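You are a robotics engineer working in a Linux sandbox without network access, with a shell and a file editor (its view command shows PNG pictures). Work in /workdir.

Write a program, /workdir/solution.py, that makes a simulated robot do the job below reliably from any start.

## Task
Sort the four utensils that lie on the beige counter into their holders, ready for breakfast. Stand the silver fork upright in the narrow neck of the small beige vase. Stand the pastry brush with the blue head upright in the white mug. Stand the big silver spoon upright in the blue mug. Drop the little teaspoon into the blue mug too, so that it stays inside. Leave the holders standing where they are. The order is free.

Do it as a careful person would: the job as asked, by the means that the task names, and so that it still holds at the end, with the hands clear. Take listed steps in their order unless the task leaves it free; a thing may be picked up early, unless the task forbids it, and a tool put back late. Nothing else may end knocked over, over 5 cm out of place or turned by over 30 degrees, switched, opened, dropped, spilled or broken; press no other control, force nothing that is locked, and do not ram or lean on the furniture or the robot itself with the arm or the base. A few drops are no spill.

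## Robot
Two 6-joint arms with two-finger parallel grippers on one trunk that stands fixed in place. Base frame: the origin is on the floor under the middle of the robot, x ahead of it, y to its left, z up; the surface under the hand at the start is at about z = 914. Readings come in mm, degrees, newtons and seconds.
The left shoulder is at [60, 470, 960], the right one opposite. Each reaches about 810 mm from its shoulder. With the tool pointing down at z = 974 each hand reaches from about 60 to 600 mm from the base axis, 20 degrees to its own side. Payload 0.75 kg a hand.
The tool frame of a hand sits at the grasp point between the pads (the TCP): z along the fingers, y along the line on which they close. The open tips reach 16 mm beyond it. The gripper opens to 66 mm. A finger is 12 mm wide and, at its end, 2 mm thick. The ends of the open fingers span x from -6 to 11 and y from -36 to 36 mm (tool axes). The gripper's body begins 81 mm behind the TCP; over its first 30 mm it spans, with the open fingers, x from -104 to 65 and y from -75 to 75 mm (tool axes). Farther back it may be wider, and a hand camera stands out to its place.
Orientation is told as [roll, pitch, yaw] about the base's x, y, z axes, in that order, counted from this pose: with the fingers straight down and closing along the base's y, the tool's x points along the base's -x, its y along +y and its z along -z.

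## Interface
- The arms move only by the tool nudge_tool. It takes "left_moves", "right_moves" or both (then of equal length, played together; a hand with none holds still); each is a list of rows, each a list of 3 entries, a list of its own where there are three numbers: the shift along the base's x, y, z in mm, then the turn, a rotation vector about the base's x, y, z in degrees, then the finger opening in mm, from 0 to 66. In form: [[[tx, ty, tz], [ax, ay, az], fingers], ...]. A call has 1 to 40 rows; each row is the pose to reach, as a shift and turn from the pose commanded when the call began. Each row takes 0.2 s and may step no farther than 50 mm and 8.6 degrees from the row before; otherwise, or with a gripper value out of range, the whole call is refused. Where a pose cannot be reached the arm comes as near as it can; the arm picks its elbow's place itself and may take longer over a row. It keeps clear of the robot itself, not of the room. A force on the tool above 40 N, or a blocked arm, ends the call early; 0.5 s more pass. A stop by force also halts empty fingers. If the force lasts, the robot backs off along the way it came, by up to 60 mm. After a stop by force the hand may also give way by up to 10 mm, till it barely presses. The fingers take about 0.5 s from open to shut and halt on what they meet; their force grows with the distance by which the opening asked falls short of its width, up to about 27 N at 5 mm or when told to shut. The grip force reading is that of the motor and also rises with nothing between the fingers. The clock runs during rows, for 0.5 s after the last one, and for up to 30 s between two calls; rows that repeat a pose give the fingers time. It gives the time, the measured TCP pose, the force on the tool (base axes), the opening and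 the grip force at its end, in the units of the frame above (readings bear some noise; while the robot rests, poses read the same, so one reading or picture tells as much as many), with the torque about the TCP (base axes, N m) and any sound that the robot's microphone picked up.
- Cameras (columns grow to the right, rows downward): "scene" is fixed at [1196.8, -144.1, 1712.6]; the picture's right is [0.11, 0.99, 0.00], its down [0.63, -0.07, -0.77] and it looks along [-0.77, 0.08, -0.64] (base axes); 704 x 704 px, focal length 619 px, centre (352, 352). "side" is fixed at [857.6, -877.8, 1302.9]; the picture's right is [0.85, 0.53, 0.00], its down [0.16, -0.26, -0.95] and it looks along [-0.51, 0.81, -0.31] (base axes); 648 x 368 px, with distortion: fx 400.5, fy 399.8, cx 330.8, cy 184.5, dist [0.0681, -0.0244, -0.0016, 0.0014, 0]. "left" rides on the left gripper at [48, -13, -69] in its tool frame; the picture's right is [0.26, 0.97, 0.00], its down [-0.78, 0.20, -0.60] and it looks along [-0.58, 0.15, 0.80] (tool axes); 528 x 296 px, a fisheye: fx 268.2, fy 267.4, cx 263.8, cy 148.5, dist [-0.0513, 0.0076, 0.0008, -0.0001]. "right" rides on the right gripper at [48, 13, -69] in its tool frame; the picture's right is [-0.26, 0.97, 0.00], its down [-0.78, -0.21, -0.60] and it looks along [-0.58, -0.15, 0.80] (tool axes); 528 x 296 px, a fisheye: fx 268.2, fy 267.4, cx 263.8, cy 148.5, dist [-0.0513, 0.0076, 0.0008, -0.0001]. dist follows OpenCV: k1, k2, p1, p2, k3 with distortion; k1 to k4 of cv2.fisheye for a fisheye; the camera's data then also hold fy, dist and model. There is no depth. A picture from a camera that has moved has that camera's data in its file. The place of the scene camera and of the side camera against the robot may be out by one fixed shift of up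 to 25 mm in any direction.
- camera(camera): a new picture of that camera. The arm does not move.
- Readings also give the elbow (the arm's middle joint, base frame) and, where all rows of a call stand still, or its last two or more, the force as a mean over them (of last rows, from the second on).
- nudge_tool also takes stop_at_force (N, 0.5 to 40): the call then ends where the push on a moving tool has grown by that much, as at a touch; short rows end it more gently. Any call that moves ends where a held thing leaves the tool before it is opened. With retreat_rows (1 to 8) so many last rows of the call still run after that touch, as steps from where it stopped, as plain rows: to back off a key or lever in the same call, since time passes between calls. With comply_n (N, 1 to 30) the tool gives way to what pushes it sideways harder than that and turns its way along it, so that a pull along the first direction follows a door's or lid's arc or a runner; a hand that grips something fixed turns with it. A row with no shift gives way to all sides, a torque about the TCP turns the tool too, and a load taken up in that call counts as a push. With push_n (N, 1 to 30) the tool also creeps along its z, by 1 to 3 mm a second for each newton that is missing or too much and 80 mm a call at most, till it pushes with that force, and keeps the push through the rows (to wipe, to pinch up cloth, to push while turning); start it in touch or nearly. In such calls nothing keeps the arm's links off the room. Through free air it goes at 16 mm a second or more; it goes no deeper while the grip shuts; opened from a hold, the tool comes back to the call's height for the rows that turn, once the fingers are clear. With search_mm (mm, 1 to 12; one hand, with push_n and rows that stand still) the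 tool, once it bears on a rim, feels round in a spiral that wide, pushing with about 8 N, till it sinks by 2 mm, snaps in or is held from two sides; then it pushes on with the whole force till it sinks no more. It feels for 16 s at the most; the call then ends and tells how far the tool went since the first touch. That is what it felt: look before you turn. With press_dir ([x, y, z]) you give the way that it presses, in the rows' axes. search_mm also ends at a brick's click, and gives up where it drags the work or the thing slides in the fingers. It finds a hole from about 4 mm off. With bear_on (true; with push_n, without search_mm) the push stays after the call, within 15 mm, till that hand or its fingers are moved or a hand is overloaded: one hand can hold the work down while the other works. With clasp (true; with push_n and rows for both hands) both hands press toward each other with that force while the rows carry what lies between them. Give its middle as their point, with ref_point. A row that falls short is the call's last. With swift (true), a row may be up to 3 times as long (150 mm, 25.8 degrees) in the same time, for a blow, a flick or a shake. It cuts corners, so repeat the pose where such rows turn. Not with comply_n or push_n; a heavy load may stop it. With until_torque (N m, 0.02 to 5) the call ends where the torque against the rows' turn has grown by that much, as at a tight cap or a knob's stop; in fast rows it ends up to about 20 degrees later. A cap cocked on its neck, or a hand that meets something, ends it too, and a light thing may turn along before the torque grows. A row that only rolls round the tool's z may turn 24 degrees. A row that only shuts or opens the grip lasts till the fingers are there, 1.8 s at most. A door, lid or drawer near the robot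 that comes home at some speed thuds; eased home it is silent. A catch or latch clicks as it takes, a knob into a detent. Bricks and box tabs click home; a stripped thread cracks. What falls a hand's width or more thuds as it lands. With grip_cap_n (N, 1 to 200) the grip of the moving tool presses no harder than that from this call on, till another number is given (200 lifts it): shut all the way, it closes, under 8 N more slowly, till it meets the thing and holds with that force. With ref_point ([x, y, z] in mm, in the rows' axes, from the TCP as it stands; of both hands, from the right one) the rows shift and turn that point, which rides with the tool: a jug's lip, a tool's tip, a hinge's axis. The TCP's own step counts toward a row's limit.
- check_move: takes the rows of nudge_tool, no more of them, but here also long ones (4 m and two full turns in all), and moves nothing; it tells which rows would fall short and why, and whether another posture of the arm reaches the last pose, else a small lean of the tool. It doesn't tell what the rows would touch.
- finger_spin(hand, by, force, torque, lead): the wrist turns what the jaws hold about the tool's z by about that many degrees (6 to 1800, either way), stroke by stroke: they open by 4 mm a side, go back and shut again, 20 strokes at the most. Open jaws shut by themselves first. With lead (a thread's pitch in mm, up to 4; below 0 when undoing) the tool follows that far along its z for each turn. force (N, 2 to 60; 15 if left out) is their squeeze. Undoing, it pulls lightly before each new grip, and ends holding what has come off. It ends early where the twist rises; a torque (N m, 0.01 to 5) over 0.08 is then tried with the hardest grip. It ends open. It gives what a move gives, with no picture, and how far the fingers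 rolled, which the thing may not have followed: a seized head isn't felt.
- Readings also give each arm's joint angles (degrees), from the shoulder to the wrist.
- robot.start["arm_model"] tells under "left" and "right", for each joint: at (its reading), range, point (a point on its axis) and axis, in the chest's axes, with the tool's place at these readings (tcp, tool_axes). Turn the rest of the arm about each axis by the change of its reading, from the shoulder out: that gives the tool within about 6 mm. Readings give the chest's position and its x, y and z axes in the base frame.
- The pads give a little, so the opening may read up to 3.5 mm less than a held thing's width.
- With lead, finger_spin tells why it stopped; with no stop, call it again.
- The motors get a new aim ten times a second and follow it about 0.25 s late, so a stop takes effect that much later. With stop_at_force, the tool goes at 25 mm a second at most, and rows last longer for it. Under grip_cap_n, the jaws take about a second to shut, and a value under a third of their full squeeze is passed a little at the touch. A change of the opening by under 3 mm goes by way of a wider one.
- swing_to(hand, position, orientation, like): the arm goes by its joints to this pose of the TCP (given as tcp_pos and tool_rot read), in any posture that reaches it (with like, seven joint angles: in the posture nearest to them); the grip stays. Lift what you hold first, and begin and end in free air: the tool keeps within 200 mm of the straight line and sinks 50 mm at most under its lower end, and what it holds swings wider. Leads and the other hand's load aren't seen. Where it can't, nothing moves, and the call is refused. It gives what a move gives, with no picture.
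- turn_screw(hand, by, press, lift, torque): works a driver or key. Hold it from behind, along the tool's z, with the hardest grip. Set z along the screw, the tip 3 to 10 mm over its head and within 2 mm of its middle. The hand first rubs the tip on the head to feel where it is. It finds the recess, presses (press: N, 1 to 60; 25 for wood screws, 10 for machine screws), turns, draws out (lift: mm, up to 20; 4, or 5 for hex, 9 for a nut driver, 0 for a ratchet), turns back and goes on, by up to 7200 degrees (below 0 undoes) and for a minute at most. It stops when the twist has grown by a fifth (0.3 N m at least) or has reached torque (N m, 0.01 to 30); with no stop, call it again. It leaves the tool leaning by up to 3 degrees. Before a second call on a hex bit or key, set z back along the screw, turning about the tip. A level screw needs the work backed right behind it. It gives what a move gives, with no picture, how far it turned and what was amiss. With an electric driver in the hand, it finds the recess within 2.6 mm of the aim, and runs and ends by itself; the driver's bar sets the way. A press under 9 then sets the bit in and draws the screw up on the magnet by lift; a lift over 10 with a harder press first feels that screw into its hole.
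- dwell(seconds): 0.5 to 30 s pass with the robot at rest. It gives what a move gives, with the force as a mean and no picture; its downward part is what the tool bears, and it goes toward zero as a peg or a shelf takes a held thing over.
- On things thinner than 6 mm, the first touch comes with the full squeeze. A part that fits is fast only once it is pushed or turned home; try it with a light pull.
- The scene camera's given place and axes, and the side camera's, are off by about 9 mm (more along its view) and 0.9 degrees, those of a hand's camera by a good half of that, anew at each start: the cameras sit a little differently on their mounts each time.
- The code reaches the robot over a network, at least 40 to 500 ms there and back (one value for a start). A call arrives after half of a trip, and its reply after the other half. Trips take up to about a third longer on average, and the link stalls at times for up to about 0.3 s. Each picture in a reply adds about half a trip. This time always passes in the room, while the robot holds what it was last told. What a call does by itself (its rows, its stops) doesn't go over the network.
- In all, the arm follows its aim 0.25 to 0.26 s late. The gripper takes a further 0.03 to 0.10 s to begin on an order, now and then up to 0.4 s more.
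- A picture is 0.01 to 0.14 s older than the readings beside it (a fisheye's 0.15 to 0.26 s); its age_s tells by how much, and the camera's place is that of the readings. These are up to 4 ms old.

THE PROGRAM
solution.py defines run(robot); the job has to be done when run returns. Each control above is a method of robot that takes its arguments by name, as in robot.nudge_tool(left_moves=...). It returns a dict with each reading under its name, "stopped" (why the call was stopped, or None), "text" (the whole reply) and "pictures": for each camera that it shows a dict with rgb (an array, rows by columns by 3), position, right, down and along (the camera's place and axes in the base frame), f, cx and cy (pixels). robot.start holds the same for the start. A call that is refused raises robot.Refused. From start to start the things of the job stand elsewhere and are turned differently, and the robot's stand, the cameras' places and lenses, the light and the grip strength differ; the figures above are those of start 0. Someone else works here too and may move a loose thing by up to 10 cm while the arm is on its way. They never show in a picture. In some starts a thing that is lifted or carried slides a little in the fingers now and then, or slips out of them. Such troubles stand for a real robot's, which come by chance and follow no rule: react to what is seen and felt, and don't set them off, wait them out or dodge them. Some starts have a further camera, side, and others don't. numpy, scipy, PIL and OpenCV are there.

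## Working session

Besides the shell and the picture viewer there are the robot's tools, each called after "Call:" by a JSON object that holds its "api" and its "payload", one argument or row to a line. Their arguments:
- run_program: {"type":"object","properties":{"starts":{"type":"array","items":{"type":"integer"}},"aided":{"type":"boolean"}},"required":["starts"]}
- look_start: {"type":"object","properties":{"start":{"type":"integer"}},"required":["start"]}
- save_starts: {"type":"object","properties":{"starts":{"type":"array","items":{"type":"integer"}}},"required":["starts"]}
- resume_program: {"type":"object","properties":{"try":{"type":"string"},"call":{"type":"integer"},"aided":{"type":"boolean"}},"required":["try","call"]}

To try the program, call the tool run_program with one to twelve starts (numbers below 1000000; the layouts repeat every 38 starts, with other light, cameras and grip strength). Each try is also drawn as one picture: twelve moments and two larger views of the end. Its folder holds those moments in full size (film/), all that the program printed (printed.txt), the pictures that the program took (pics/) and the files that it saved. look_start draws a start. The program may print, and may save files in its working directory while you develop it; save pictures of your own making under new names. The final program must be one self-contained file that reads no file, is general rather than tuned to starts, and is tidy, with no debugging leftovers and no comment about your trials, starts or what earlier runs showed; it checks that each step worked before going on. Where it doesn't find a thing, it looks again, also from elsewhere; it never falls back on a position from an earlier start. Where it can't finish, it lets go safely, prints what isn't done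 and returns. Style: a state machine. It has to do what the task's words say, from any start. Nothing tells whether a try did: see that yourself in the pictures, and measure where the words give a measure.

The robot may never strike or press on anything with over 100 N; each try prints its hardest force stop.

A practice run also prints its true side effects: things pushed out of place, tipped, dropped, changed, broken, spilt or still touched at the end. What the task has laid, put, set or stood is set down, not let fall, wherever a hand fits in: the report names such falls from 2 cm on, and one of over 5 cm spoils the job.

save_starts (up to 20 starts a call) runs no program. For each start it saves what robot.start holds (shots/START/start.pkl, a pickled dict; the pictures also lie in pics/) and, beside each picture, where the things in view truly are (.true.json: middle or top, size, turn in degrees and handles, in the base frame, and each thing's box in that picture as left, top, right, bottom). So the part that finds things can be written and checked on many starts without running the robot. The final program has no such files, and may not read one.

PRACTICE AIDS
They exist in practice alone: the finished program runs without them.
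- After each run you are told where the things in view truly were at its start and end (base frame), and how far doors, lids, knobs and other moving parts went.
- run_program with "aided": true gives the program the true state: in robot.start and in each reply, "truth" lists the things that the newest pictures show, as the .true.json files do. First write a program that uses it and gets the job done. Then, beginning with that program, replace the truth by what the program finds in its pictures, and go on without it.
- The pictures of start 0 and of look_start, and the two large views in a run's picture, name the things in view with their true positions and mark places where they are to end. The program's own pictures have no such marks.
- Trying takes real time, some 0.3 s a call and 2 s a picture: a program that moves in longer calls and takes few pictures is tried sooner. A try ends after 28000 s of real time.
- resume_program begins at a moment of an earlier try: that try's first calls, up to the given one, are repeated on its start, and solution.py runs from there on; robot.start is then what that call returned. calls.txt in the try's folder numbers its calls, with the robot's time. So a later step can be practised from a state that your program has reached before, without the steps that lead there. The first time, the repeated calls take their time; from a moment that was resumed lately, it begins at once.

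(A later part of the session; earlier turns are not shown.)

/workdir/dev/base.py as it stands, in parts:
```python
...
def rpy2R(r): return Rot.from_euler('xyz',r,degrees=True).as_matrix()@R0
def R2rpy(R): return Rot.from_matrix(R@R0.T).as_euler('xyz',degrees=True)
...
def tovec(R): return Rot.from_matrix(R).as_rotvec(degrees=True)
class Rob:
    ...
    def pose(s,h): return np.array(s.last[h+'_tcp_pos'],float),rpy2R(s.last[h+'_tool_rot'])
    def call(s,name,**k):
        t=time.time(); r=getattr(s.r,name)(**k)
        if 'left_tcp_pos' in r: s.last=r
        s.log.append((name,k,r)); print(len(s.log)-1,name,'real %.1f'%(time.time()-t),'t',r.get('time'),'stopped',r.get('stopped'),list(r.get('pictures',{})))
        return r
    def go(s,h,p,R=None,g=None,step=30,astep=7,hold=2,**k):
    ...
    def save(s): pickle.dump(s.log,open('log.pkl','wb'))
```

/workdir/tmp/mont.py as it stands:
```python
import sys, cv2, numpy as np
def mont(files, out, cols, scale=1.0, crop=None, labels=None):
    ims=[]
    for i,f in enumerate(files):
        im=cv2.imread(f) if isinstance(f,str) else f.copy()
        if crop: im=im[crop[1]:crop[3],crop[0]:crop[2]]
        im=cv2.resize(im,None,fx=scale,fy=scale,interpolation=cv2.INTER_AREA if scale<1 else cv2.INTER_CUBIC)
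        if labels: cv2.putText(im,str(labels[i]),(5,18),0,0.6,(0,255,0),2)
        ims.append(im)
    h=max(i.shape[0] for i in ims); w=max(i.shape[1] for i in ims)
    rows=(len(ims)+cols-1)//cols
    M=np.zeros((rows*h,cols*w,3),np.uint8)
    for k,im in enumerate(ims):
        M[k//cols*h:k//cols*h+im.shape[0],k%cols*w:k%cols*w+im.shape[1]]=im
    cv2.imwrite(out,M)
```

View /workdir/tmp/m1.png

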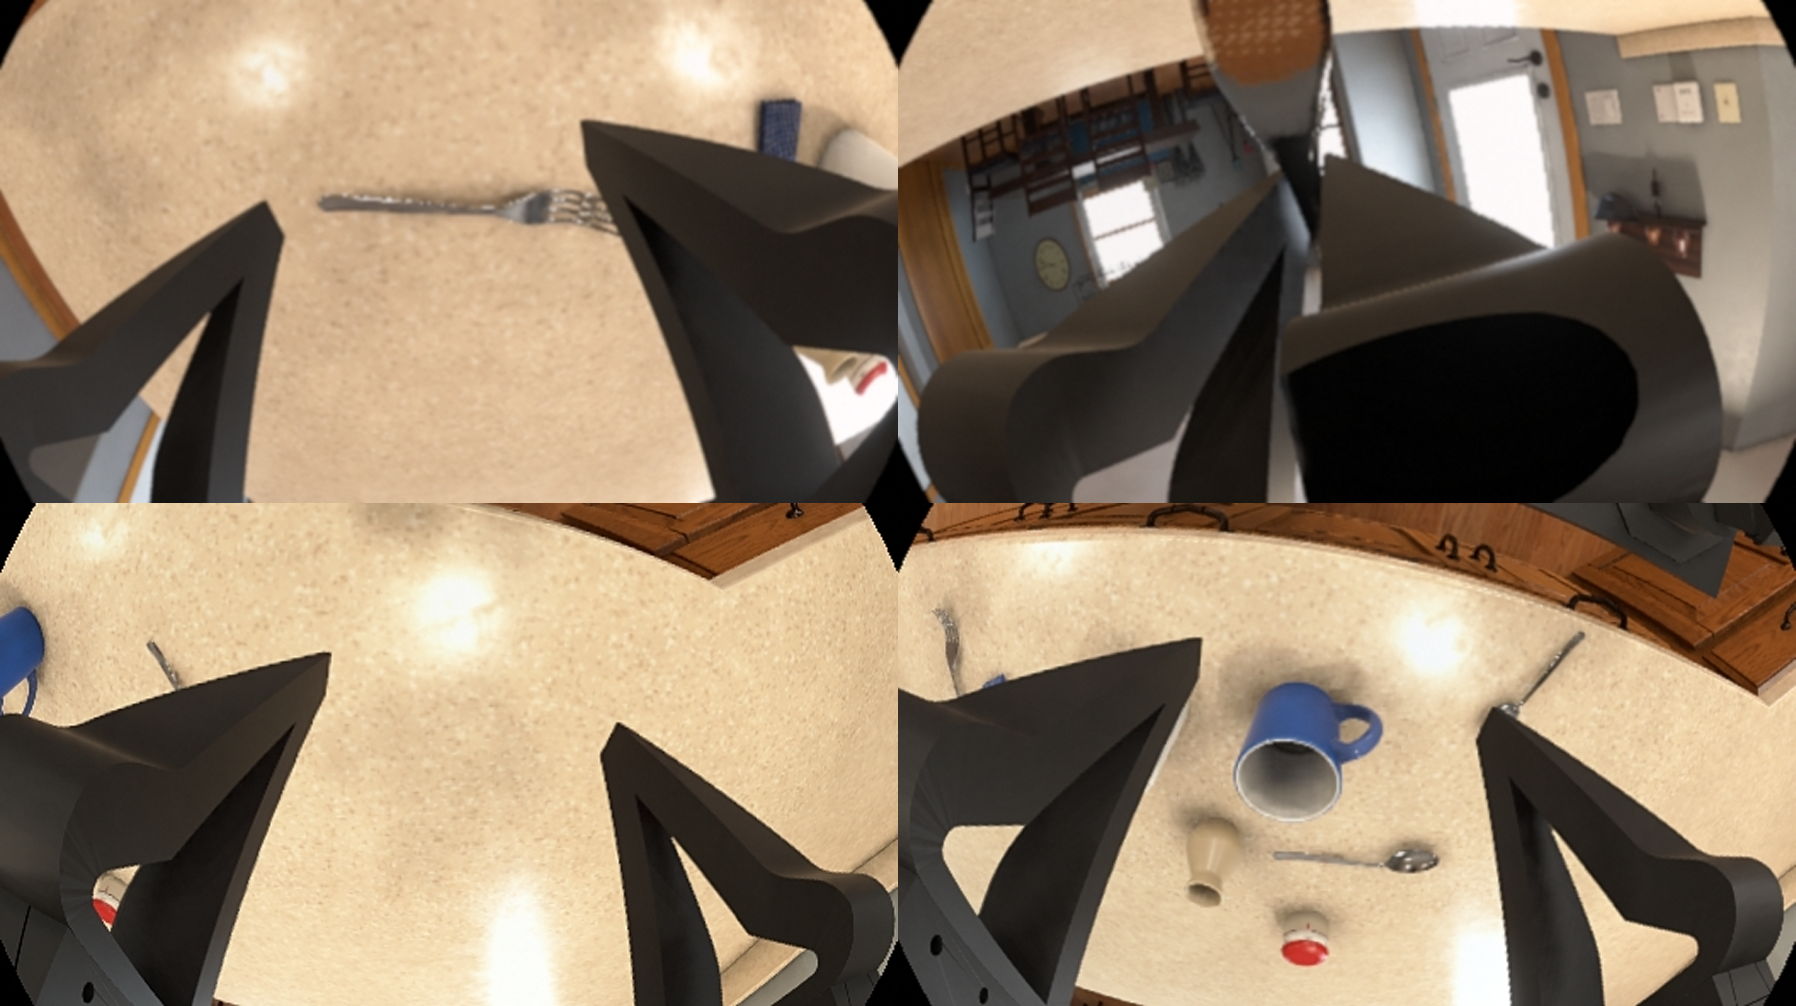

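View /workdir/tmp/m2.png

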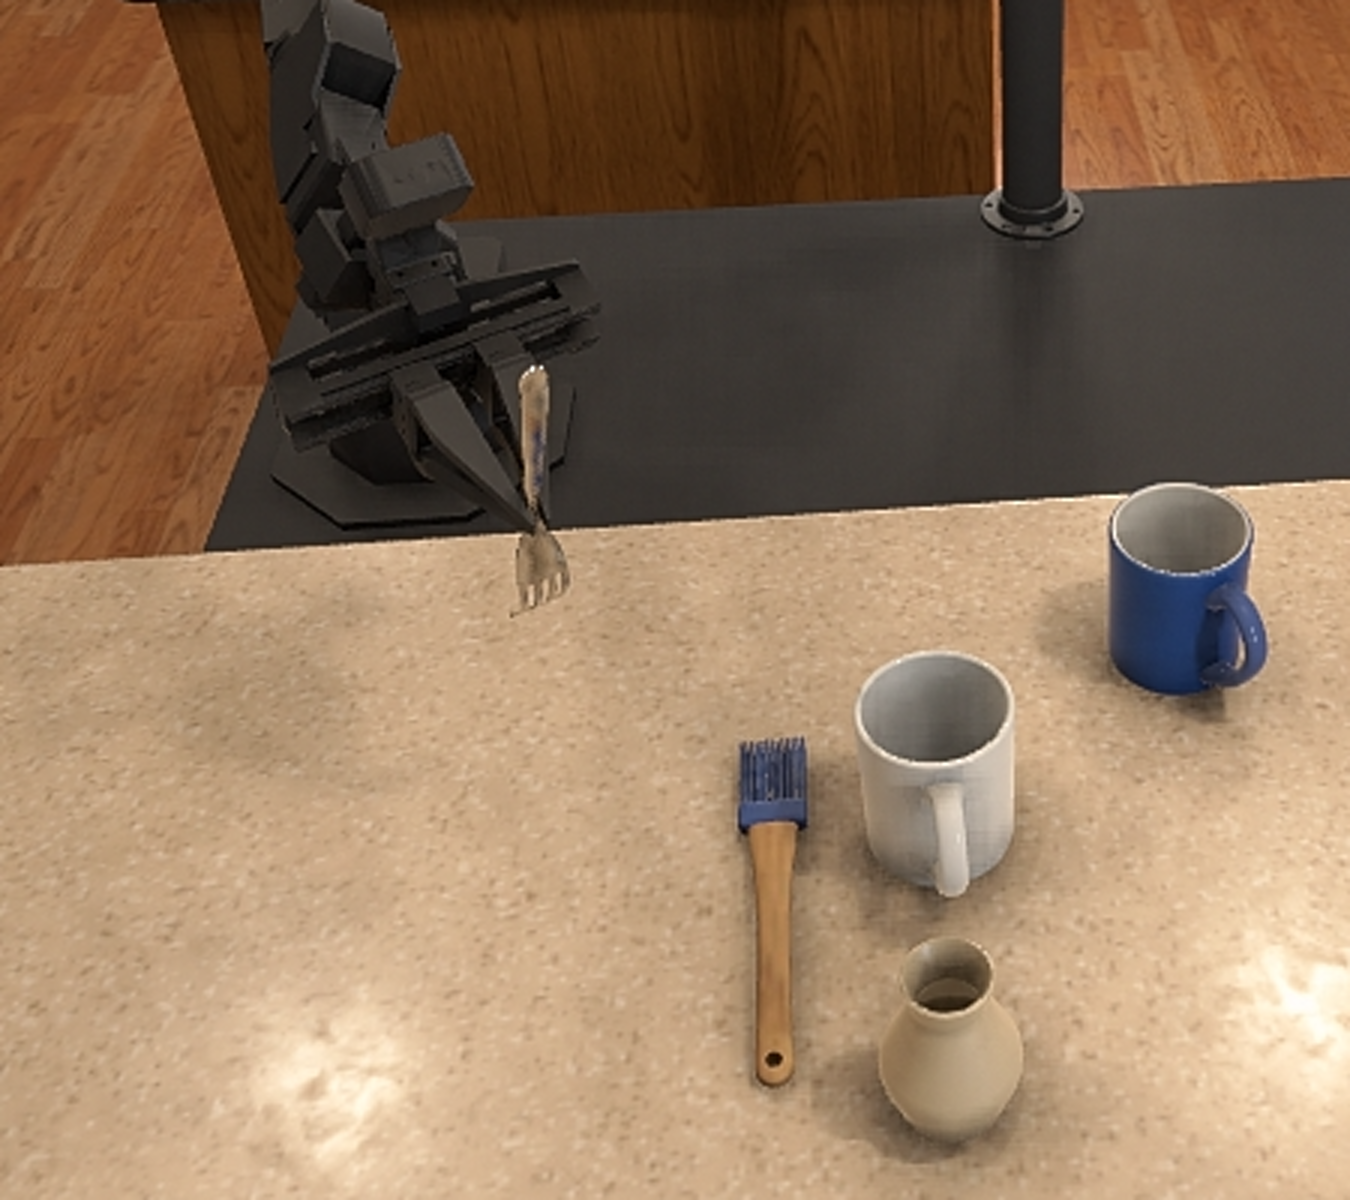

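```bash
cd /workdir/tmp; python3 -c "
from mont import *
fs=[];lb=[]
for i in [1,2,5,6,7,8,9,11,14,15,16,17,19]:
    for h in ('left','right'):
        fs.append(f'../shots/{i}/pics/000_{h}.png'); lb.append(f'{i}{h[0]}')
mont(fs[:24],'m1.png',4,0.9,labels=lb)
"; cd ..; python3 -c "
import json,pickle,numpy as np
for i in range(20):
    s=pickle.load(open(f'shots/{i}/start.pkl','rb'))
    p=s['pictures']
    print(i,s['left_tcp_pos'],s['left_tool_rot'],s['right_tcp_pos'],s['right_tool_rot'],p['left']['f'],p['right']['f'],p['scene']['rgb'].shape,p['side']['position'] if 'side' in p else None)
"
```

```text
0 [300.3, 470.1, 1158.3] [0.1, 0.3, 0.1] [300.5, -470.3, 1158.1] [-0.1, 0.4, -0.3] 268.2 268.2 (704, 704, 3) [ 857.6 -877.8 1302.9]
1 [255.6, 137.6, 1195.7] [0.5, 0.4, -0.1] [300.6, -469.9, 1158.1] [0.0, 0.4, -0.2] 268.2 268.2 (704, 704, 3) [1176.6  985.6 1490.4]
2 [249.3, 149.2, 1196.0] [0.6, 0.2, -0.1] [300.7, -470.4, 1158.2] [0.0, 0.4, 0.1] 268.2 268.2 (704, 704, 3) [ 816.   732.7 1487.5]
3 [257.3, 134.4, 1196.1] [0.4, 0.3, 0.0] [300.5, -470.1, 1158.3] [-0.1, 0.3, -0.2] 268.2 268.2 (704, 704, 3) [ 753.3  715.5 1369.3]
4 [300.7, 469.7, 1157.9] [0.0, 0.4, 0.1] [300.2, -470.4, 1158.5] [-0.1, 0.3, 0.1] 268.2 268.2 (704, 704, 3) [  830.3 -1121.5  1585.5]
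5 [255.8, 137.0, 1196.3] [0.5, 0.2, -0.1] [300.2, -470.7, 1158.3] [-0.1, 0.4, 0.0] 268.2 268.2 (704, 704, 3) [ 803.3  720.9 1451.1]
6 [300.5, 470.4, 1158.2] [-0.1, 0.4, 0.0] [300.5, -470.2, 1158.2] [-0.1, 0.4, -0.2] 268.2 268.2 (704, 704, 3) [1077.7 -498.5 1344.9]
7 [287.7, 207.2, 1196.4] [0.4, 0.4, 0.0] [300.8, -469.7, 1158.3] [0.1, 0.4, -0.1] 268.2 268.2 (704, 704, 3) [ 1041.6 -1415.8  1757.6]
8 [250.2, 146.7, 1196.4] [0.4, 0.3, -0.1] [300.4, -470.5, 1158.8] [-0.2, 0.3, 0.0] 268.2 268.2 (704, 704, 3) [1411.6 -679.3 1553.3]
9 [221.3, 686.6, 1189.6] [-1.3, 0.9, 0.1] [300.6, -469.5, 1158.7] [0.1, 0.3, -0.1] 268.2 268.2 (704, 704, 3) [1403.8 -287.6 1329.9]
10 [300.6, 469.9, 1191.9] [0.0, 0.4, 0.0] [303.0, -183.6, 1195.8] [-0.5, 0.4, 0.1] 268.2 268.2 (704, 704, 3) [1314.4  -47.6 1316.9]
11 [303.1, 184.6, 1196.8] [0.3, 0.3, 0.0] [300.5, -470.0, 1158.3] [0.0, 0.4, -0.1] 268.2 268.2 (704, 704, 3) [ 736.3  787.2 1474.8]
12 [300.5, 470.0, 1157.8] [0.1, 0.5, 0.1] [300.6, -470.1, 1158.2] [-0.2, 0.5, -0.1] 268.2 268.2 (704, 704, 3) [1134.3  521.5 1274.6]
13 [300.2, 470.5, 1158.4] [0.0, 0.4, 0.0] [300.3, -470.1, 1157.9] [0.1, 0.5, -0.2] 268.2 268.2 (704, 704, 3) [ 1051.  -1009.5  1566.7]
14 [300.9, 469.7, 1191.6] [0.1, 0.4, 0.0] [255.9, -136.9, 1196.1] [-0.5, 0.3, 0.1] 268.2 268.2 (704, 704, 3) [ 846.  -652.2 1454.6]
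15 [255.5, 138.1, 1196.0] [0.5, 0.3, 0.0] [258.1, -133.0, 1195.3] [-0.6, 0.3, 0.0] 268.2 268.2 (704, 704, 3) [1028.7  584.6 1433.4]
16 [300.9, 470.0, 1193.2] [0.0, 0.4, 0.2] [288.4, -206.4, 1196.5] [-0.4, 0.3, 0.0] 268.2 268.2 (704, 704, 3) [1048.2 -971.5 1625.4]
17 [303.5, 183.6, 1196.1] [0.4, 0.4, -0.1] [300.3, -469.7, 1158.3] [0.1, 0.4, -0.1] 268.2 268.2 (704, 704, 3) [1582.3 -274.8 1495.5]
18 [300.3, 469.9, 1158.2] [-0.1, 0.3, -0.1] [300.2, -470.2, 1158.3] [-0.1, 0.4, 0.2] 268.2 268.2 (704, 704, 3) [ 690.5 -783.4 1486.6]
19 [300.5, 470.3, 1195.5] [-0.1, 0.4, -0.1] [256.1, -136.4, 1196.4] [-0.4, 0.2, 0.0] 268.2 268.2 (704, 704, 3) [ 465.6 -939.8 1301.5]
```

View /workdir/tmp/m1.png

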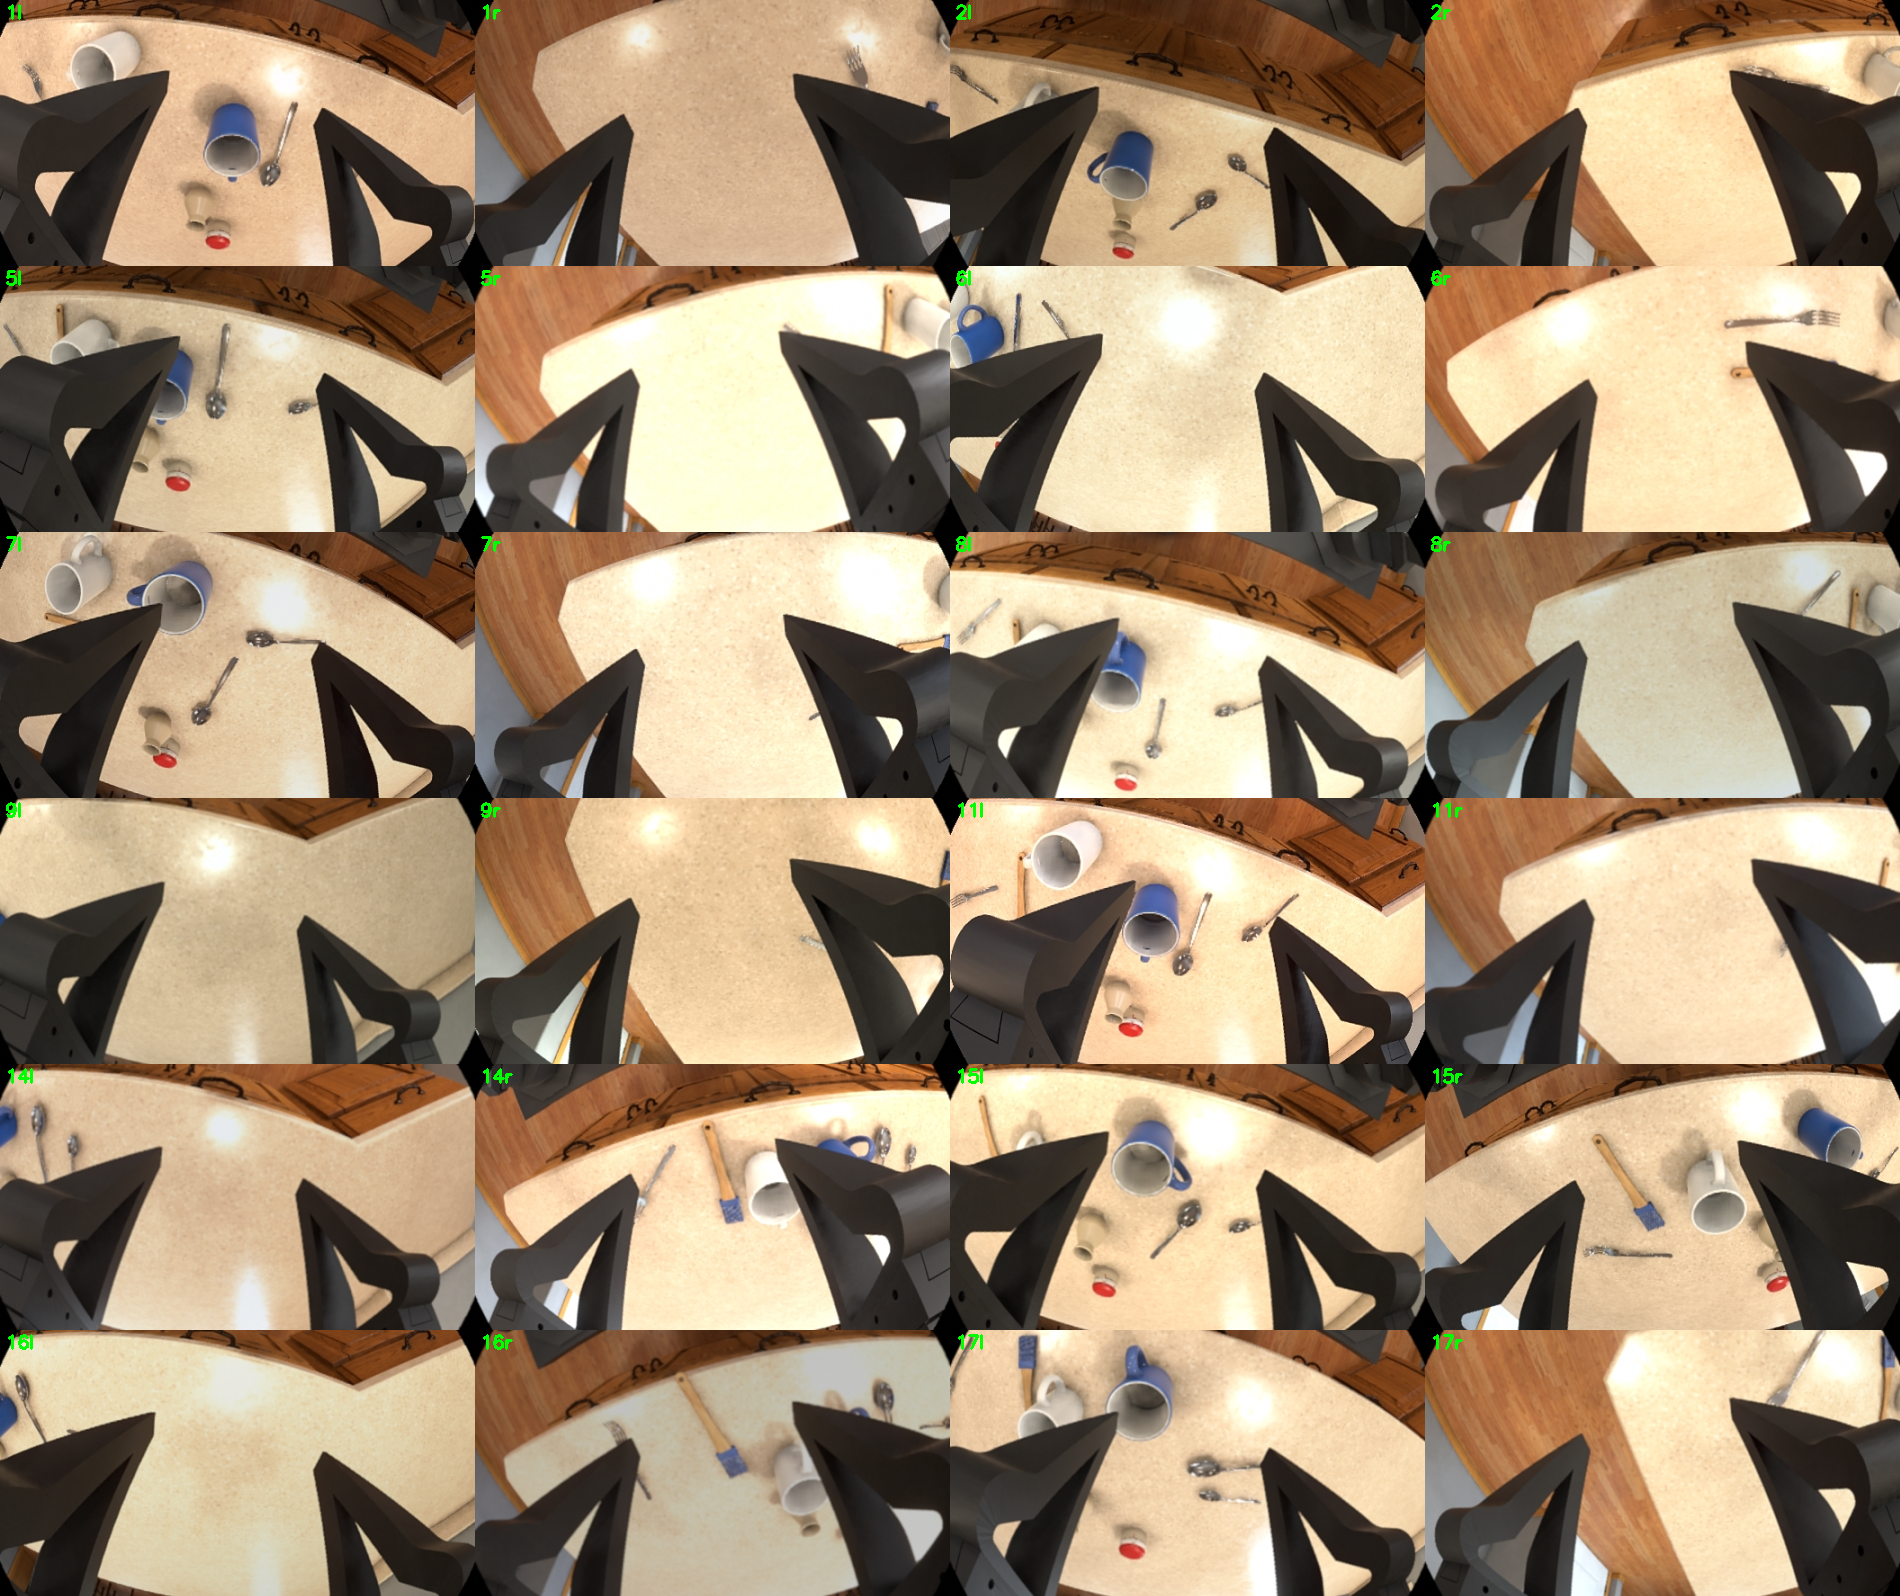

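```bash
cd /workdir; cat > dev/kin.py <<'E'
import numpy as np, cv2
from scipy.spatial.transform import Rotation as Rot
DOWN=np.diag([-1.,1.,-1.])
LINK=np.array([[0,0,1.],[0,1,0],[-1,0,0]])
SH={'left':np.array([60,470,960.]),'right':np.array([60,-470,960.])}
LO=np.array([-175,-104,2,-175,-105,-175.]); HI=np.array([175,70,178,175,126,175.])
def unit(v): v=np.asarray(v,float); return v/np.linalg.norm(v)
def rx(a): c,s=np.cos(np.radians(a)),np.sin(np.radians(a)); return np.array([[1,0,0],[0,c,-s],[0,s,c]])
def ry(a): c,s=np.cos(np.radians(a)),np.sin(np.radians(a)); return np.array([[c,0,s],[0,1,0],[-s,0,c]])
def rz(a): c,s=np.cos(np.radians(a)),np.sin(np.radians(a)); return np.array([[c,-s,0],[s,c,0],[0,0,1]])
def fk(h,q):
    A=rz(q[0]); e=SH[h]+A@ry(q[1])@[60,0,300]; B=A@ry(q[1]+q[2]-90); w=e+B@[300,0,0]
    R=B@rx(q[3])@ry(q[4])@rx(q[5])@LINK
    return w+200*R[:,2],R
def ik(h,p,R):
    w=np.asarray(p)-200*R[:,2]-SH[h]; q1=np.degrees(np.arctan2(w[1],w[0])); r=np.hypot(w[0],w[1]); d=np.linalg.norm(w); L=np.hypot(60,300)
    if d>L+300-1: return []
    a=np.degrees(np.arccos((L*L+d*d-9e4)/(2*L*d))); b=np.degrees(np.arccos((L*L+9e4-d*d)/(600*L)))
    off=np.degrees(np.arctan2(60,300)); q2=np.degrees(np.arctan2(r,w[2]))-a-off; q3=180-b+off
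    W=(rz(q1)@ry(q2+q3-90)).T@R@LINK.T
    q5=np.degrees(np.arccos(np.clip(W[0,0],-1,1))); q4=np.degrees(np.arctan2(W[1,0],-W[2,0])); q6=np.degrees(np.arctan2(W[0,1],W[0,2]))
    wr=lambda a:(a+180)%360-180
    out=[np.array([q1,q2,q3,q4,q5,q6]),np.array([q1,q2,q3,wr(q4+180),-q5,wr(q6+180)])]
    return [q for q in out if (q>LO).all() and (q<HI).all()]
def toread(h,q):
    s=-1 if h=='left' else 1
    return [s*q[0],q[1],0,q[2],s*q[3],q[4],s*q[5]]
def fromread(h,a):
    s=-1 if h=='left' else 1
    return np.array([s*a[0],a[1],a[3],s*a[4],a[5],s*a[6]])
def frame(z,xh):
    z=unit(z); y=unit(np.cross(z,xh)); return np.c_[np.cross(y,z),y,z]
CAMP={'left':np.array([48,-13,-69.]),'right':np.array([48,13,-69.])}
CAMR={'left':np.array([[.26,.97,0],[-.78,.2,-.6],[-.58,.15,.8]]).T,'right':np.array([[-.26,.97,0],[-.78,-.21,-.6],[-.58,-.15,.8]]).T}
class Cam:
    def __init__(s,d):
        s.p=np.array(d['position'],float); s.R=Rot.from_matrix(np.c_[d['right'],d['down'],d['along']]).as_matrix()
        s.f=np.array([d['f'],d.get('fy',d['f'])]); s.c=np.array([d['cx'],d['cy']]); s.model=d.get('model'); s.k=d.get('dist'); s.rgb=d.get('rgb')
    def moved(s,dp,dr):
        import copy; c=copy.copy(s); c.p=s.p+dp; c.R=Rot.from_rotvec(dr,degrees=True).as_matrix()@s.R; return c
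    def proj(s,P):
        v=(np.asarray(P,float)-s.p)@s.R
        if s.model=='fisheye':
            r=np.hypot(v[...,0],v[...,1])+1e-9; t=np.arctan2(r,v[...,2]); t2=t*t; k=s.k
            xy=v[...,:2]*(t*(1+t2*(k[0]+t2*(k[1]+t2*(k[2]+t2*k[3]))))/r)[...,None]
        else:
            xy=v[...,:2]/v[...,2:]
            if s.model=='radial':
                r2=(xy**2).sum(-1,keepdims=True); xy=xy*(1+s.k[0]*r2+s.k[1]*r2*r2)
        return xy*s.f+s.c
    def ray(s,uv):
        xy=(np.asarray(uv,float)-s.c)/s.f
        if s.model=='fisheye':
            rd=np.linalg.norm(xy,axis=-1)+1e-9; t=rd.copy(); k=s.k
            for _ in range(10): t2=t*t; t=rd/(1+t2*(k[0]+t2*(k[1]+t2*(k[2]+t2*k[3]))))
            v=np.concatenate([xy*(np.sin(t)/rd)[...,None],np.cos(t)[...,None]],-1)
        else:
            v=np.concatenate([xy,np.ones_like(xy[...,:1])],-1); v/=np.linalg.norm(v,axis=-1,keepdims=True)
        return v@s.R.T
    def onz(s,uv,z):
        d=s.ray(uv); return s.p+d*((z-s.p[2])/d[...,2:])
E
cat > dev/base2.py <<'E'
def swing(b,h,p,R,q=None):
    qs=ik(h,p,R)
    if not qs: print('no ik',p); return False
    cur=fromread(h,b.last[h+'_joint angles'])
    q=min(qs,key=lambda q:abs(q-cur).sum()) if q is None else q
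    try: r=b.call('swing_to',hand=h,position=list(map(float,p)),orientation=R2rpy(R).tolist(),like=list(map(float,toread(h,q))))
    except b.r.Refused as e: print('refused',e); return False
    b.cmd[h]=(np.array(p,float),R); m,Rm=b.pose(h)
    print('   swing',np.round(p),'err',(m-p).round(1),tovec(Rm@R.T).round(1),'q',q.round(),fromread(h,r[h+'_joint angles']).round())
    return True
def lookpose(h,target,d,roll):
    d=unit(d); C=frame(d,roll); C=np.c_[np.cross(C[:,0],C[:,2]),C[:,0],C[:,2]]
    R=Rot.from_matrix(C@CAMR[h].T).as_matrix(); return R
E
cat dev/base.py dev/kin.py dev/base2.py > solution.py; cat >> solution.py <<'E'
def run(robot):
    b=Rob(robot)
    try:
        T=robot.start['truth']
        sc=Cam(robot.start['pictures']['scene'])
        h='right'; p=np.array([600,-300,1280.]); v=unit(p-sc.p)
        z=unit(np.cross(v,[0,0,1])); z=z*np.sign(z[1])
        for xh in (np.cross(v,z),-np.cross(v,z),v,-v):
            if swing(b,h,p,frame(z,xh)): b.call('camera',camera='scene')
        b.go(h,p,g=0,hold=3); b.call('camera',camera='scene'); b.call('camera',camera='right')
        b.go(h,p,g=30,hold=3); b.call('camera',camera='right')
        b.go(h,p,g=66,hold=3); b.call('camera',camera='right')
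        rng=np.random.default_rng(1)
        for h in ('right','left'):
            n=0
            while n<16:
                tgt=np.array([560,-70,950])+rng.normal(size=3)*[30,30,0]
                az=rng.uniform(-180,180); el=rng.uniform(35,90); d=rz(az)@ry(el)@[1,0,0]
                R=lookpose(h,tgt,d,rng.normal(size=3))
                p=tgt-d*rng.uniform(250,380)-R@CAMP[h]
                if p[2]<1100 or R[2,2]>0.1 or (p+R@[-104,0,-81])[2]<1080: continue
                qs=[q for q in ik(h,p,R) if 15<q[4]<115 and abs(q[3])<100 and abs(q[5])<170]
                if not qs: continue
                cur=fromread(h,b.last[h+'_joint angles'])
                if min(min(fk(h,cur+(qs[0]-cur)*t)[0][2],(fk(h,cur+(qs[0]-cur)*t)[0]+fk(h,cur+(qs[0]-cur)*t)[1]@[-104,0,-81])[2]) for t in np.linspace(0,1,10))<1070: continue
                if swing(b,h,p,R,qs[0]):
                    b.call('dwell',seconds=0.5); b.call('camera',camera=h); n+=1
            swing(b,h,SH[h]+[240,0,250],DOWN)
    finally:
        b.save()
E
python3 - <<'E'
import sys; sys.path.insert(0,'dev')
from kin import *; from base import *
q=fromread('right',[15.5, -10.9, 0.0, 111.8, 50.8, 18.3, -54.6]); p,R=fk('right',q); print(p,R2rpy(R),ik('right',p,R))
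q=fromread('left',[0.1, -19.3, 0.0, 90.8, -0.1, 108.9, 0.1]); p,R=fk('left',q); print(p,R2rpy(R))
E
```

```text
[ 505.42318577 -295.97113559 1134.32388211] [  1.36245469 -68.00596852  29.24395234] [array([ 15.5, -10.9, 111.8,  50.8,  18.3, -54.6]), array([  15.5,  -10.9,  111.8, -129.2,  -18.3,  125.4])]
[ 300.57470231  469.91036393 1158.16769312] [0.09553262 0.39980707 0.03239481]
```

Call:
{"api": "run_program", "payload": {
  "starts": [0,12],
  "aided": true
}}

```text
start 0: the program ran to its end; ended at 156 s after 105 calls; force stops 0; side effects: none; picture: runs/003_start0/film.png
truly, at the start (base frame, mm): spoon middle [590.0, 141.0, 923.0], turned 173.0 degrees; mug middle [430.0, 31.0, 961.0], turned 27.0 degrees; fork middle [513.0, -432.0, 925.0], turned 77.0 degrees; small vase middle [688.0, -122.0, 959.0], turned -78.0 degrees; pastry brush middle [571.0, -205.0, 920.0], turned -179.0 degrees; mug middle [552.0, -118.0, 961.0], turned 3.0 degrees; teaspoon middle [459.0, 263.0, 921.0], turned 40.0 degrees; cutlery drawer middle [486.0, 422.0, 751.0], slid to 0.0 (shut 0.0, open 380.0)
truly, at the end (base frame, mm): spoon middle [590.0, 141.0, 923.0], turned 173.0 degrees; mug middle [430.0, 31.0, 961.0], turned 27.0 degrees; fork middle [513.0, -432.0, 925.0], turned 77.0 degrees; small vase middle [688.0, -122.0, 959.0], turned -78.0 degrees; pastry brush middle [571.0, -205.0, 920.0], turned -179.0 degrees; mug middle [552.0, -118.0, 961.0], turned 3.0 degrees; teaspoon middle [459.0, 263.0, 921.0], turned 40.0 degrees
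truly, parts that move: cutlery drawer slides from 0 (shut) to 380 (open) mm: 0 at the start, 0 to 0 on the way, 0 at the end; dial turns from 0 (shut) to 355 (open) degrees: 0 at the start, 0 to 0 on the way, 0 at the end; utensil drawer slides from 0 (shut) to 380 (open) mm: 0 at the start, 0 to 0 on the way, 0 at the end
6.   31.   48.   22.   42. -168.]
79 dwell real 1.6 t 114.2 stopped None []
80 camera real 2.1 t None stopped None ['left']
81 swing_to real 3.9 t 118.2 stopped None []
   swing [ 444.  103. 1119.] err [ 0.4 -1.4 -6.4] [0.6 0.4 0.1] q [-43.  33.  30.  -2. 103.  32.] [-43.  34.  30.  -2. 102.  32.]
82 dwell real 2.3 t 119.4 stopped None []
83 camera real 1.9 t None stopped None ['left']
84 swing_to real 3.4 t 122.1 stopped None []
   swing [ 514.  160. 1113.] err [  3.7  -4.3 -23.1] [1.4 2.3 0.1] q [-38.   5.  90.  17.  31. 112.] [-38.   8.  90.  17.  31. 112.]
85 dwell real 1.8 t 123.4 stopped None []
86 camera real 1.9 t None stopped None ['left']
87 swing_to real 4.8 t 128.0 stopped None []
   swing [ 387.  -49. 1187.] err [ 1.5  0.9 -9.1] [1.  0.4 0. ] q [ -60.   20.   55.    9.   50. -142.] [ -60.   20.   56.    9.   50. -141.]
88 dwell real 1.9 t 129.2 stopped None []
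89 camera real 1.9 t None stopped None ['left']
90 swing_to real 5.7 t 134.3 stopped None []
   swing [ 501.   94. 1162.] err [  4.7  -6.2 -25.9] [ 1.7  2.3 -0. ] q [-41.  10.  75.   1.  37. 153.] [-41.  13.  75.   1.  38. 152.]
91 dwell real 1.5 t 135.6 stopped None []
92 camera real 2.3 t None stopped None ['left']
93 swing_to real 4.4 t 140.2 stopped None []
   swing [ 440.  -51. 1110.] err [ 0.8  1.1 -9.4] [ 0.9  0.5 -0.1] q [ -54.   29.   51.    2.   51. -106.] [ -54.   30.   52.    2.   51. -106.]
94 dwell real 1.1 t 141.5 stopped None []
95 camera real 1.9 t None stopped None ['left']
96 swing_to real 1.7 t 143.4 stopped None []
   swing [ 495.  -32. 1208.] err [  0.7  -1.9 -10.3] [ 1.   0.2 -0.3] q [ -46.   35.   29.  -13.   56. -150.] [ -46.   35.   30.  -13.   56. -150.]
97 dwell real 2.0 t 144.6 stopped None []
98 camera real 2.0 t None stopped None ['left']
99 swing_to real 2.0 t 146.4 stopped None []
   swing [ 510.   27. 1184.] err [  8.9  -6.5 -31.7] [2.  2.1 0.2] q [ -35.   28.   46.  -38.   57. -122.] [ -35.   31.   45.  -37.   57. -122.]
100 dwell real 1.5 t 147.7 stopped None []
101 camera real 2.0 t None stopped None ['left']
102 swing_to real 3.9 t 151.8 stopped None []
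   swing [ 495.  142. 1150.] err [  6.6  -4.7 -23.9] [1.3 2.1 0.3] q [-44.  13.  66.  21.  64.  91.] [-44.  16.  65.  20.  64.  91.]
103 dwell real 1.9 t 153.1 stopped None []
104 camera real 1.9 t None stopped None ['left']
105 swing_to real 2.4 t 155.7 stopped None []
   swing [ 300.  470. 1210.] err [ 8.3 -0.2 -6. ] [ 0.1  1.  -0.2] q [  0. -16.  77.   0. 119.   0.] [ -0. -14.  76.   0. 118.   0.]

start 12: the program ran to its end; ended at 135 s after 105 calls; force stops 0; side effects: none; picture: runs/003_start12/film.png
truly, at the start (base frame, mm): spoon middle [501.0, 164.0, 923.0], turned 0.0 degrees; mug middle [363.0, 74.0, 961.0], turned -170.0 degrees; fork middle [488.0, -375.0, 925.0], turned -85.0 degrees; small vase middle [520.0, 15.0, 959.0], turned 109.0 degrees; pastry brush middle [393.0, -201.0, 920.0], turned 25.0 degrees; mug middle [394.0, -45.0, 961.0], turned -163.0 degrees; teaspoon middle [482.0, 300.0, 921.0], turned -144.0 degrees
truly, at the end (base frame, mm): spoon middle [501.0, 164.0, 923.0], turned 0.0 degrees; mug middle [363.0, 74.0, 961.0], turned -170.0 degrees; fork middle [488.0, -375.0, 925.0], turned -85.0 degrees; small vase middle [520.0, 15.0, 959.0], turned 109.0 degrees; pastry brush middle [393.0, -201.0, 920.0], turned 25.0 degrees; mug middle [394.0, -45.0, 961.0], turned -163.0 degrees; teaspoon middle [482.0, 300.0, 921.0], turned -144.0 degrees
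truly, parts that move: dial turns from 0 (shut) to 355 (open) degrees: 0 at the start, 0 to 0 on the way, 0 at the end; utensil drawer slides from 0 (shut) to 380 (open) mm: 0 at the start, 0 to 0 on the way, 0 at the end
32.   48.   22.   43. -168.]
79 dwell real 1.2 t 99.6 stopped None []
80 camera real 1.8 t None stopped None ['left']
81 swing_to real 3.7 t 103.0 stopped None []
   swing [ 444.  103. 1119.] err [ 1.3 -2.2 -7.9] [0.6 0.5 0.3] q [-43.  33.  30.  -2. 103.  32.] [-43.  34.  30.  -2. 103.  31.]
82 dwell real 1.9 t 104.0 stopped None []
83 camera real 1.8 t None stopped None ['left']
84 swing_to real 2.5 t 106.3 stopped None []
   swing [ 514.  160. 1113.] err [  3.3  -3.9 -21.5] [1.3 2.2 0.3] q [-38.   5.  90.  17.  31. 112.] [-38.   8.  90.  17.  31. 112.]
85 dwell real 1.0 t 107.4 stopped None []
86 camera real 1.8 t None stopped None ['left']
87 swing_to real 4.5 t 111.5 stopped None []
   swing [ 387.  -49. 1187.] err [  1.7   0.3 -10.6] [ 1.2  0.4 -0.2] q [ -60.   20.   55.    9.   50. -142.] [ -60.   20.   56.    9.   50. -141.]
88 dwell real 1.9 t 112.5 stopped None []
89 camera real 1.9 t None stopped None ['left']
90 swing_to real 4.9 t 117.1 stopped None []
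   swing [ 501.   94. 1162.] err [  4.7  -5.5 -24.6] [ 1.7  2.  -0. ] q [-41.  10.  75.   1.  37. 153.] [-41.  13.  75.   1.  38. 152.]
91 dwell real 1.2 t 118.2 stopped None []
92 camera real 2.2 t None stopped None ['left']
93 swing_to real 5.4 t 122.4 stopped None []
   swing [ 440.  -51. 1110.] err [  0.3   1.  -10.9] [1.3 0.8 0. ] q [ -54.   29.   51.    2.   51. -106.] [ -54.   30.   52.    2.   51. -106.]
94 dwell real 1.2 t 123.4 stopped None []
95 camera real 1.8 t None stopped None ['left']
96 swing_to real 1.5 t 124.9 stopped None []
   swing [ 495.  -32. 1208.] err [  0.7  -1.8 -13.3] [1.3 0.7 0. ] q [ -46.   35.   29.  -13.   56. -150.] [ -46.   35.   30.  -12.   56. -150.]
97 dwell real 1.9 t 125.9 stopped None []
98 camera real 1.8 t None stopped None ['left']
99 swing_to real 1.5 t 127.3 stopped None []
   swing [ 510.   27. 1184.] err [  7.6  -5.9 -30.3] [ 1.8  2.  -0.1] q [ -35.   28.   46.  -38.   57. -122.] [ -35.   31.   46.  -38.   57. -122.]
100 dwell real 1.1 t 128.3 stopped None []
101 camera real 2.1 t None stopped None ['left']
102 swing_to real 3.7 t 132.1 stopped None []
   swing [ 495.  142. 1150.] err [  5.5  -5.  -21.9] [1.2 1.8 0.3] q [-44.  13.  66.  21.  64.  91.] [-44.  16.  66.  21.  64.  91.]
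103 dwell real 1.8 t 133.2 stopped None []
104 camera real 1.8 t None stopped None ['left']
105 swing_to real 2.0 t 135.2 stopped None []
   swing [ 300.  470. 1210.] err [ 7.1  0.1 -5. ] [ 0.1  1.  -0.5] q [  0. -16.  77.   0. 119.   0.] [ -0. -14.  76.   0. 119.   0.]
```

```bash
cd /workdir/tmp; head -24 ../runs/003_start0/printed.txt | cut -c1-220; ls ../runs/003_start0/pics | grep png | tr '\n' ' '; python3 - <<'E'
import sys; sys.path.insert(0,'../dev')
from kin import *; from base import *; from mont import *
L=pickle.load(open('../runs/003_start0/log.pkl','rb'))
ims=[]; last=None
for n,k,r in L:
    if 'right_tcp_pos' in r: last=r
    if n=='camera' and k['camera']=='scene':
        c=Cam(r['pictures']['scene']); p=np.array(last['right_tcp_pos']); R=rpy2R(last['right_tool_rot'])
        v=unit(p-c.p); ax=R[:,0] if abs(R[:,0]@v)<.5 else R[:,1]
        zz,aa=np.meshgrid(np.arange(-260,40,1/3),np.arange(-130,130,1/3))
        uv=c.proj(p+zz[...,None]*R[:,2]+aa[...,None]*ax).astype(np.float32)
        im=cv2.remap(c.rgb[...,::-1],uv[...,0],uv[...,1],cv2.INTER_CUBIC); im=(255*(im/255.)**0.55).astype(np.uint8)
        for z in range(-260,40,20):
            for a in range(-120,130,20): cv2.circle(im,((z+260)*3,(a+130)*3),2,(0,0,255) if z==0 or a==0 else (0,255,0),-1)
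        ims.append(im)
mont(ims[:4],'m1.png',2)
E
```

```text
no ik [ 600. -300. 1280.]
no ik [ 600. -300. 1280.]
no ik [ 600. -300. 1280.]
no ik [ 600. -300. 1280.]
1 nudge_tool real 2.6 t 2.0 stopped None []
   cmd [ 600. -300. 1280.] err [-170.8  -97.6  -71.6] [0. 0. 0.] F [-19.8, -4.1, -20.6] grip 0.0 20.7 q [11.1, 14.3, 0.0, 40.7, 0.0, 125.4, 11.3]
2 camera real 2.0 t None stopped None ['scene']
3 camera real 2.2 t None stopped None ['right']
4 nudge_tool real 2.1 t 4.6 stopped None []
   cmd [ 600. -300. 1280.] err [-170.1  -96.8  -71. ] [-0.1 -0.3  0.1] F [-19.6, -4.6, -19.5] grip 30.0 0.1 q [11.3, 14.5, 0.0, 40.2, -0.2, 125.4, 11.3]
5 camera real 1.9 t None stopped None ['right']
6 nudge_tool real 1.7 t 6.7 stopped None []
   cmd [ 600. -300. 1280.] err [-169.9  -95.7  -70.8] [ 0.1 -0.3  0.3] F [-17.6, -2.5, -18.4] grip 66.1 0.0 q [11.3, 14.6, 0.0, 40.1, 0.1, 125.5, 11.3]
7 camera real 2.0 t None stopped None ['right']
8 swing_to real 4.4 t 10.4 stopped None []
   swing [ 525. -144. 1179.] err [ 0.2 -0.6 -3.5] [-0.1  0.8 -0.3] q [  40.   19.   51.  -16.   69. -166.] [  40.   20.   51.  -15.   70. -166.]
9 dwell real 2.3 t 11.6 stopped None []
10 camera real 2.1 t None stopped None ['right']
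11 swing_to real 2.4 t 14.0 stopped None []
   swing [ 387.  -20. 1147.] err [ 0.9  1.3 -6.7] [-0.8  1.   0.3] q [  74.   30.   56.  -70.   85. -121.] [  73.   30.   56.  -69.   84. -122.]
12 dwell real 1.3 t 15.3 stopped None []
13 camera real 2.1 t None stopped None ['right']
14 swing_to real 5.5 t 20.2 stopped None []
   swing [ 539. -122. 1178.] err [  6.6   4.4 -28.3] [-1.9  2.2  0.6] q [ 28.  20.  56.  28.  58. 159.] [ 28.  22.  56.  28.  58. 158.]
000_left.png 000_right.png 000_scene.png 000_side.png 002_scene.png 003_right.png 005_right.png 007_right.png 011_right.png 014_right.png 019_right.png 023_right.png 026_right.png 030_right.png 034_right.png 038_right.png 041_right.png 045_right.png 048_right.png 052_right.png 056_right.png 059_right.png 063_right.png 067_right.png 072_left.png 075_left.png 079_left.png 082_left.png 086_left.png 089_left.png 093_left.png 096_left.png 100_left.png 103_left.png 107_left.png 111_left.png 114_left.png 118_left.png 121_left.png 125_left.png 
```

View /workdir/tmp/m1.png

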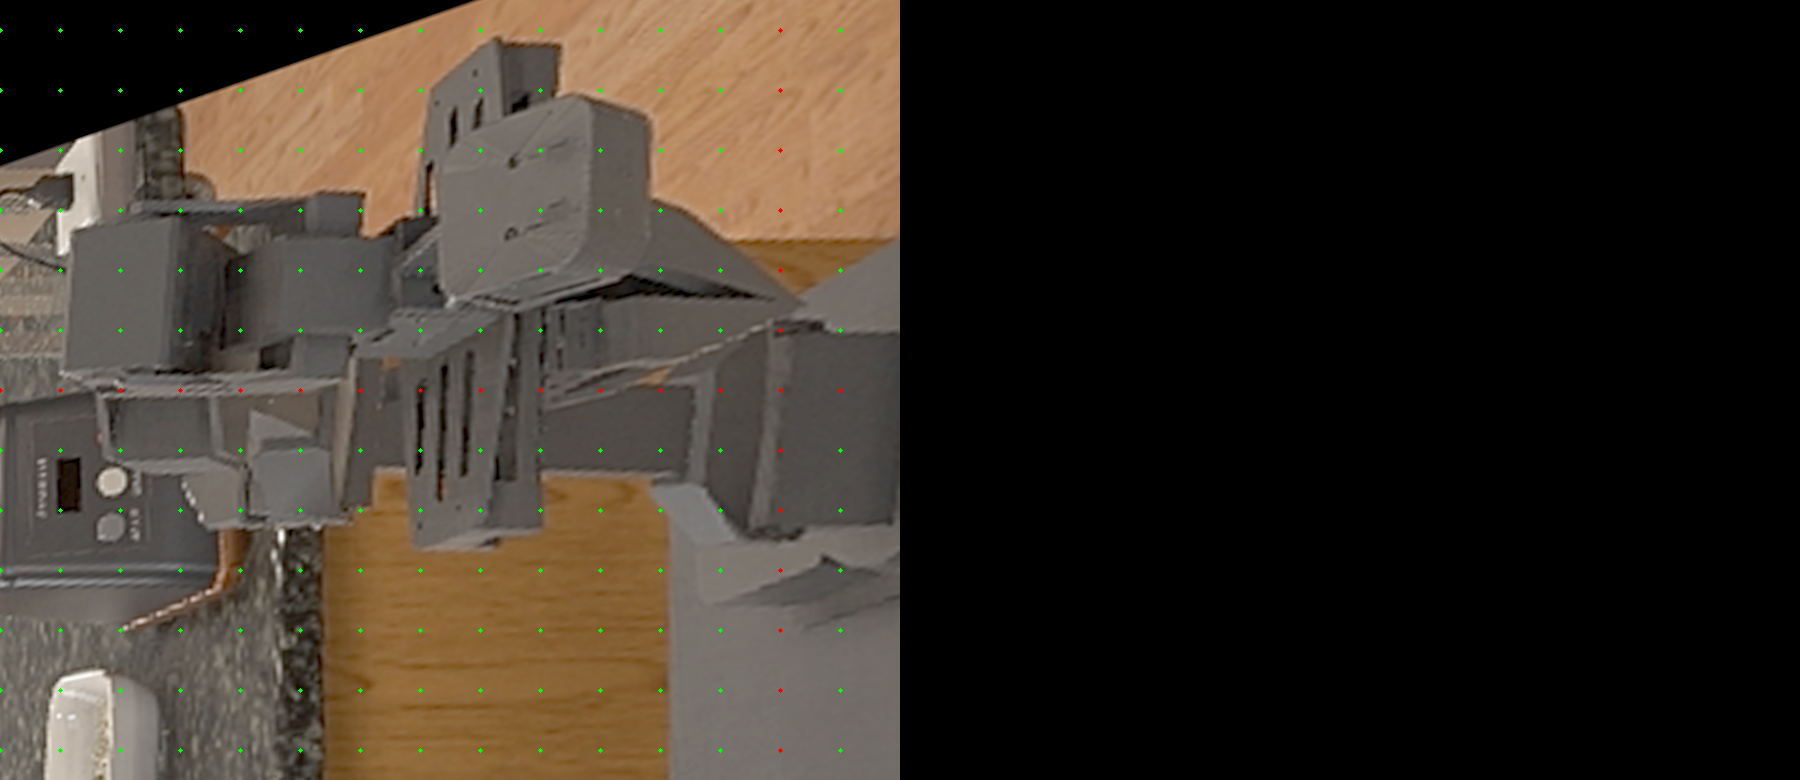

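```bash
cd /workdir/tmp; python3 - <<'E'
from mont import *
import glob
fs=sorted(glob.glob('../runs/003_start12/pics/*_right.png'))[1:]+sorted(glob.glob('../runs/003_start12/pics/*_left.png'))[1:10]
mont(fs,'m1.png',4,0.9,labels=[f[-13:-4] for f in fs])
E
```

```text
(no output)
```

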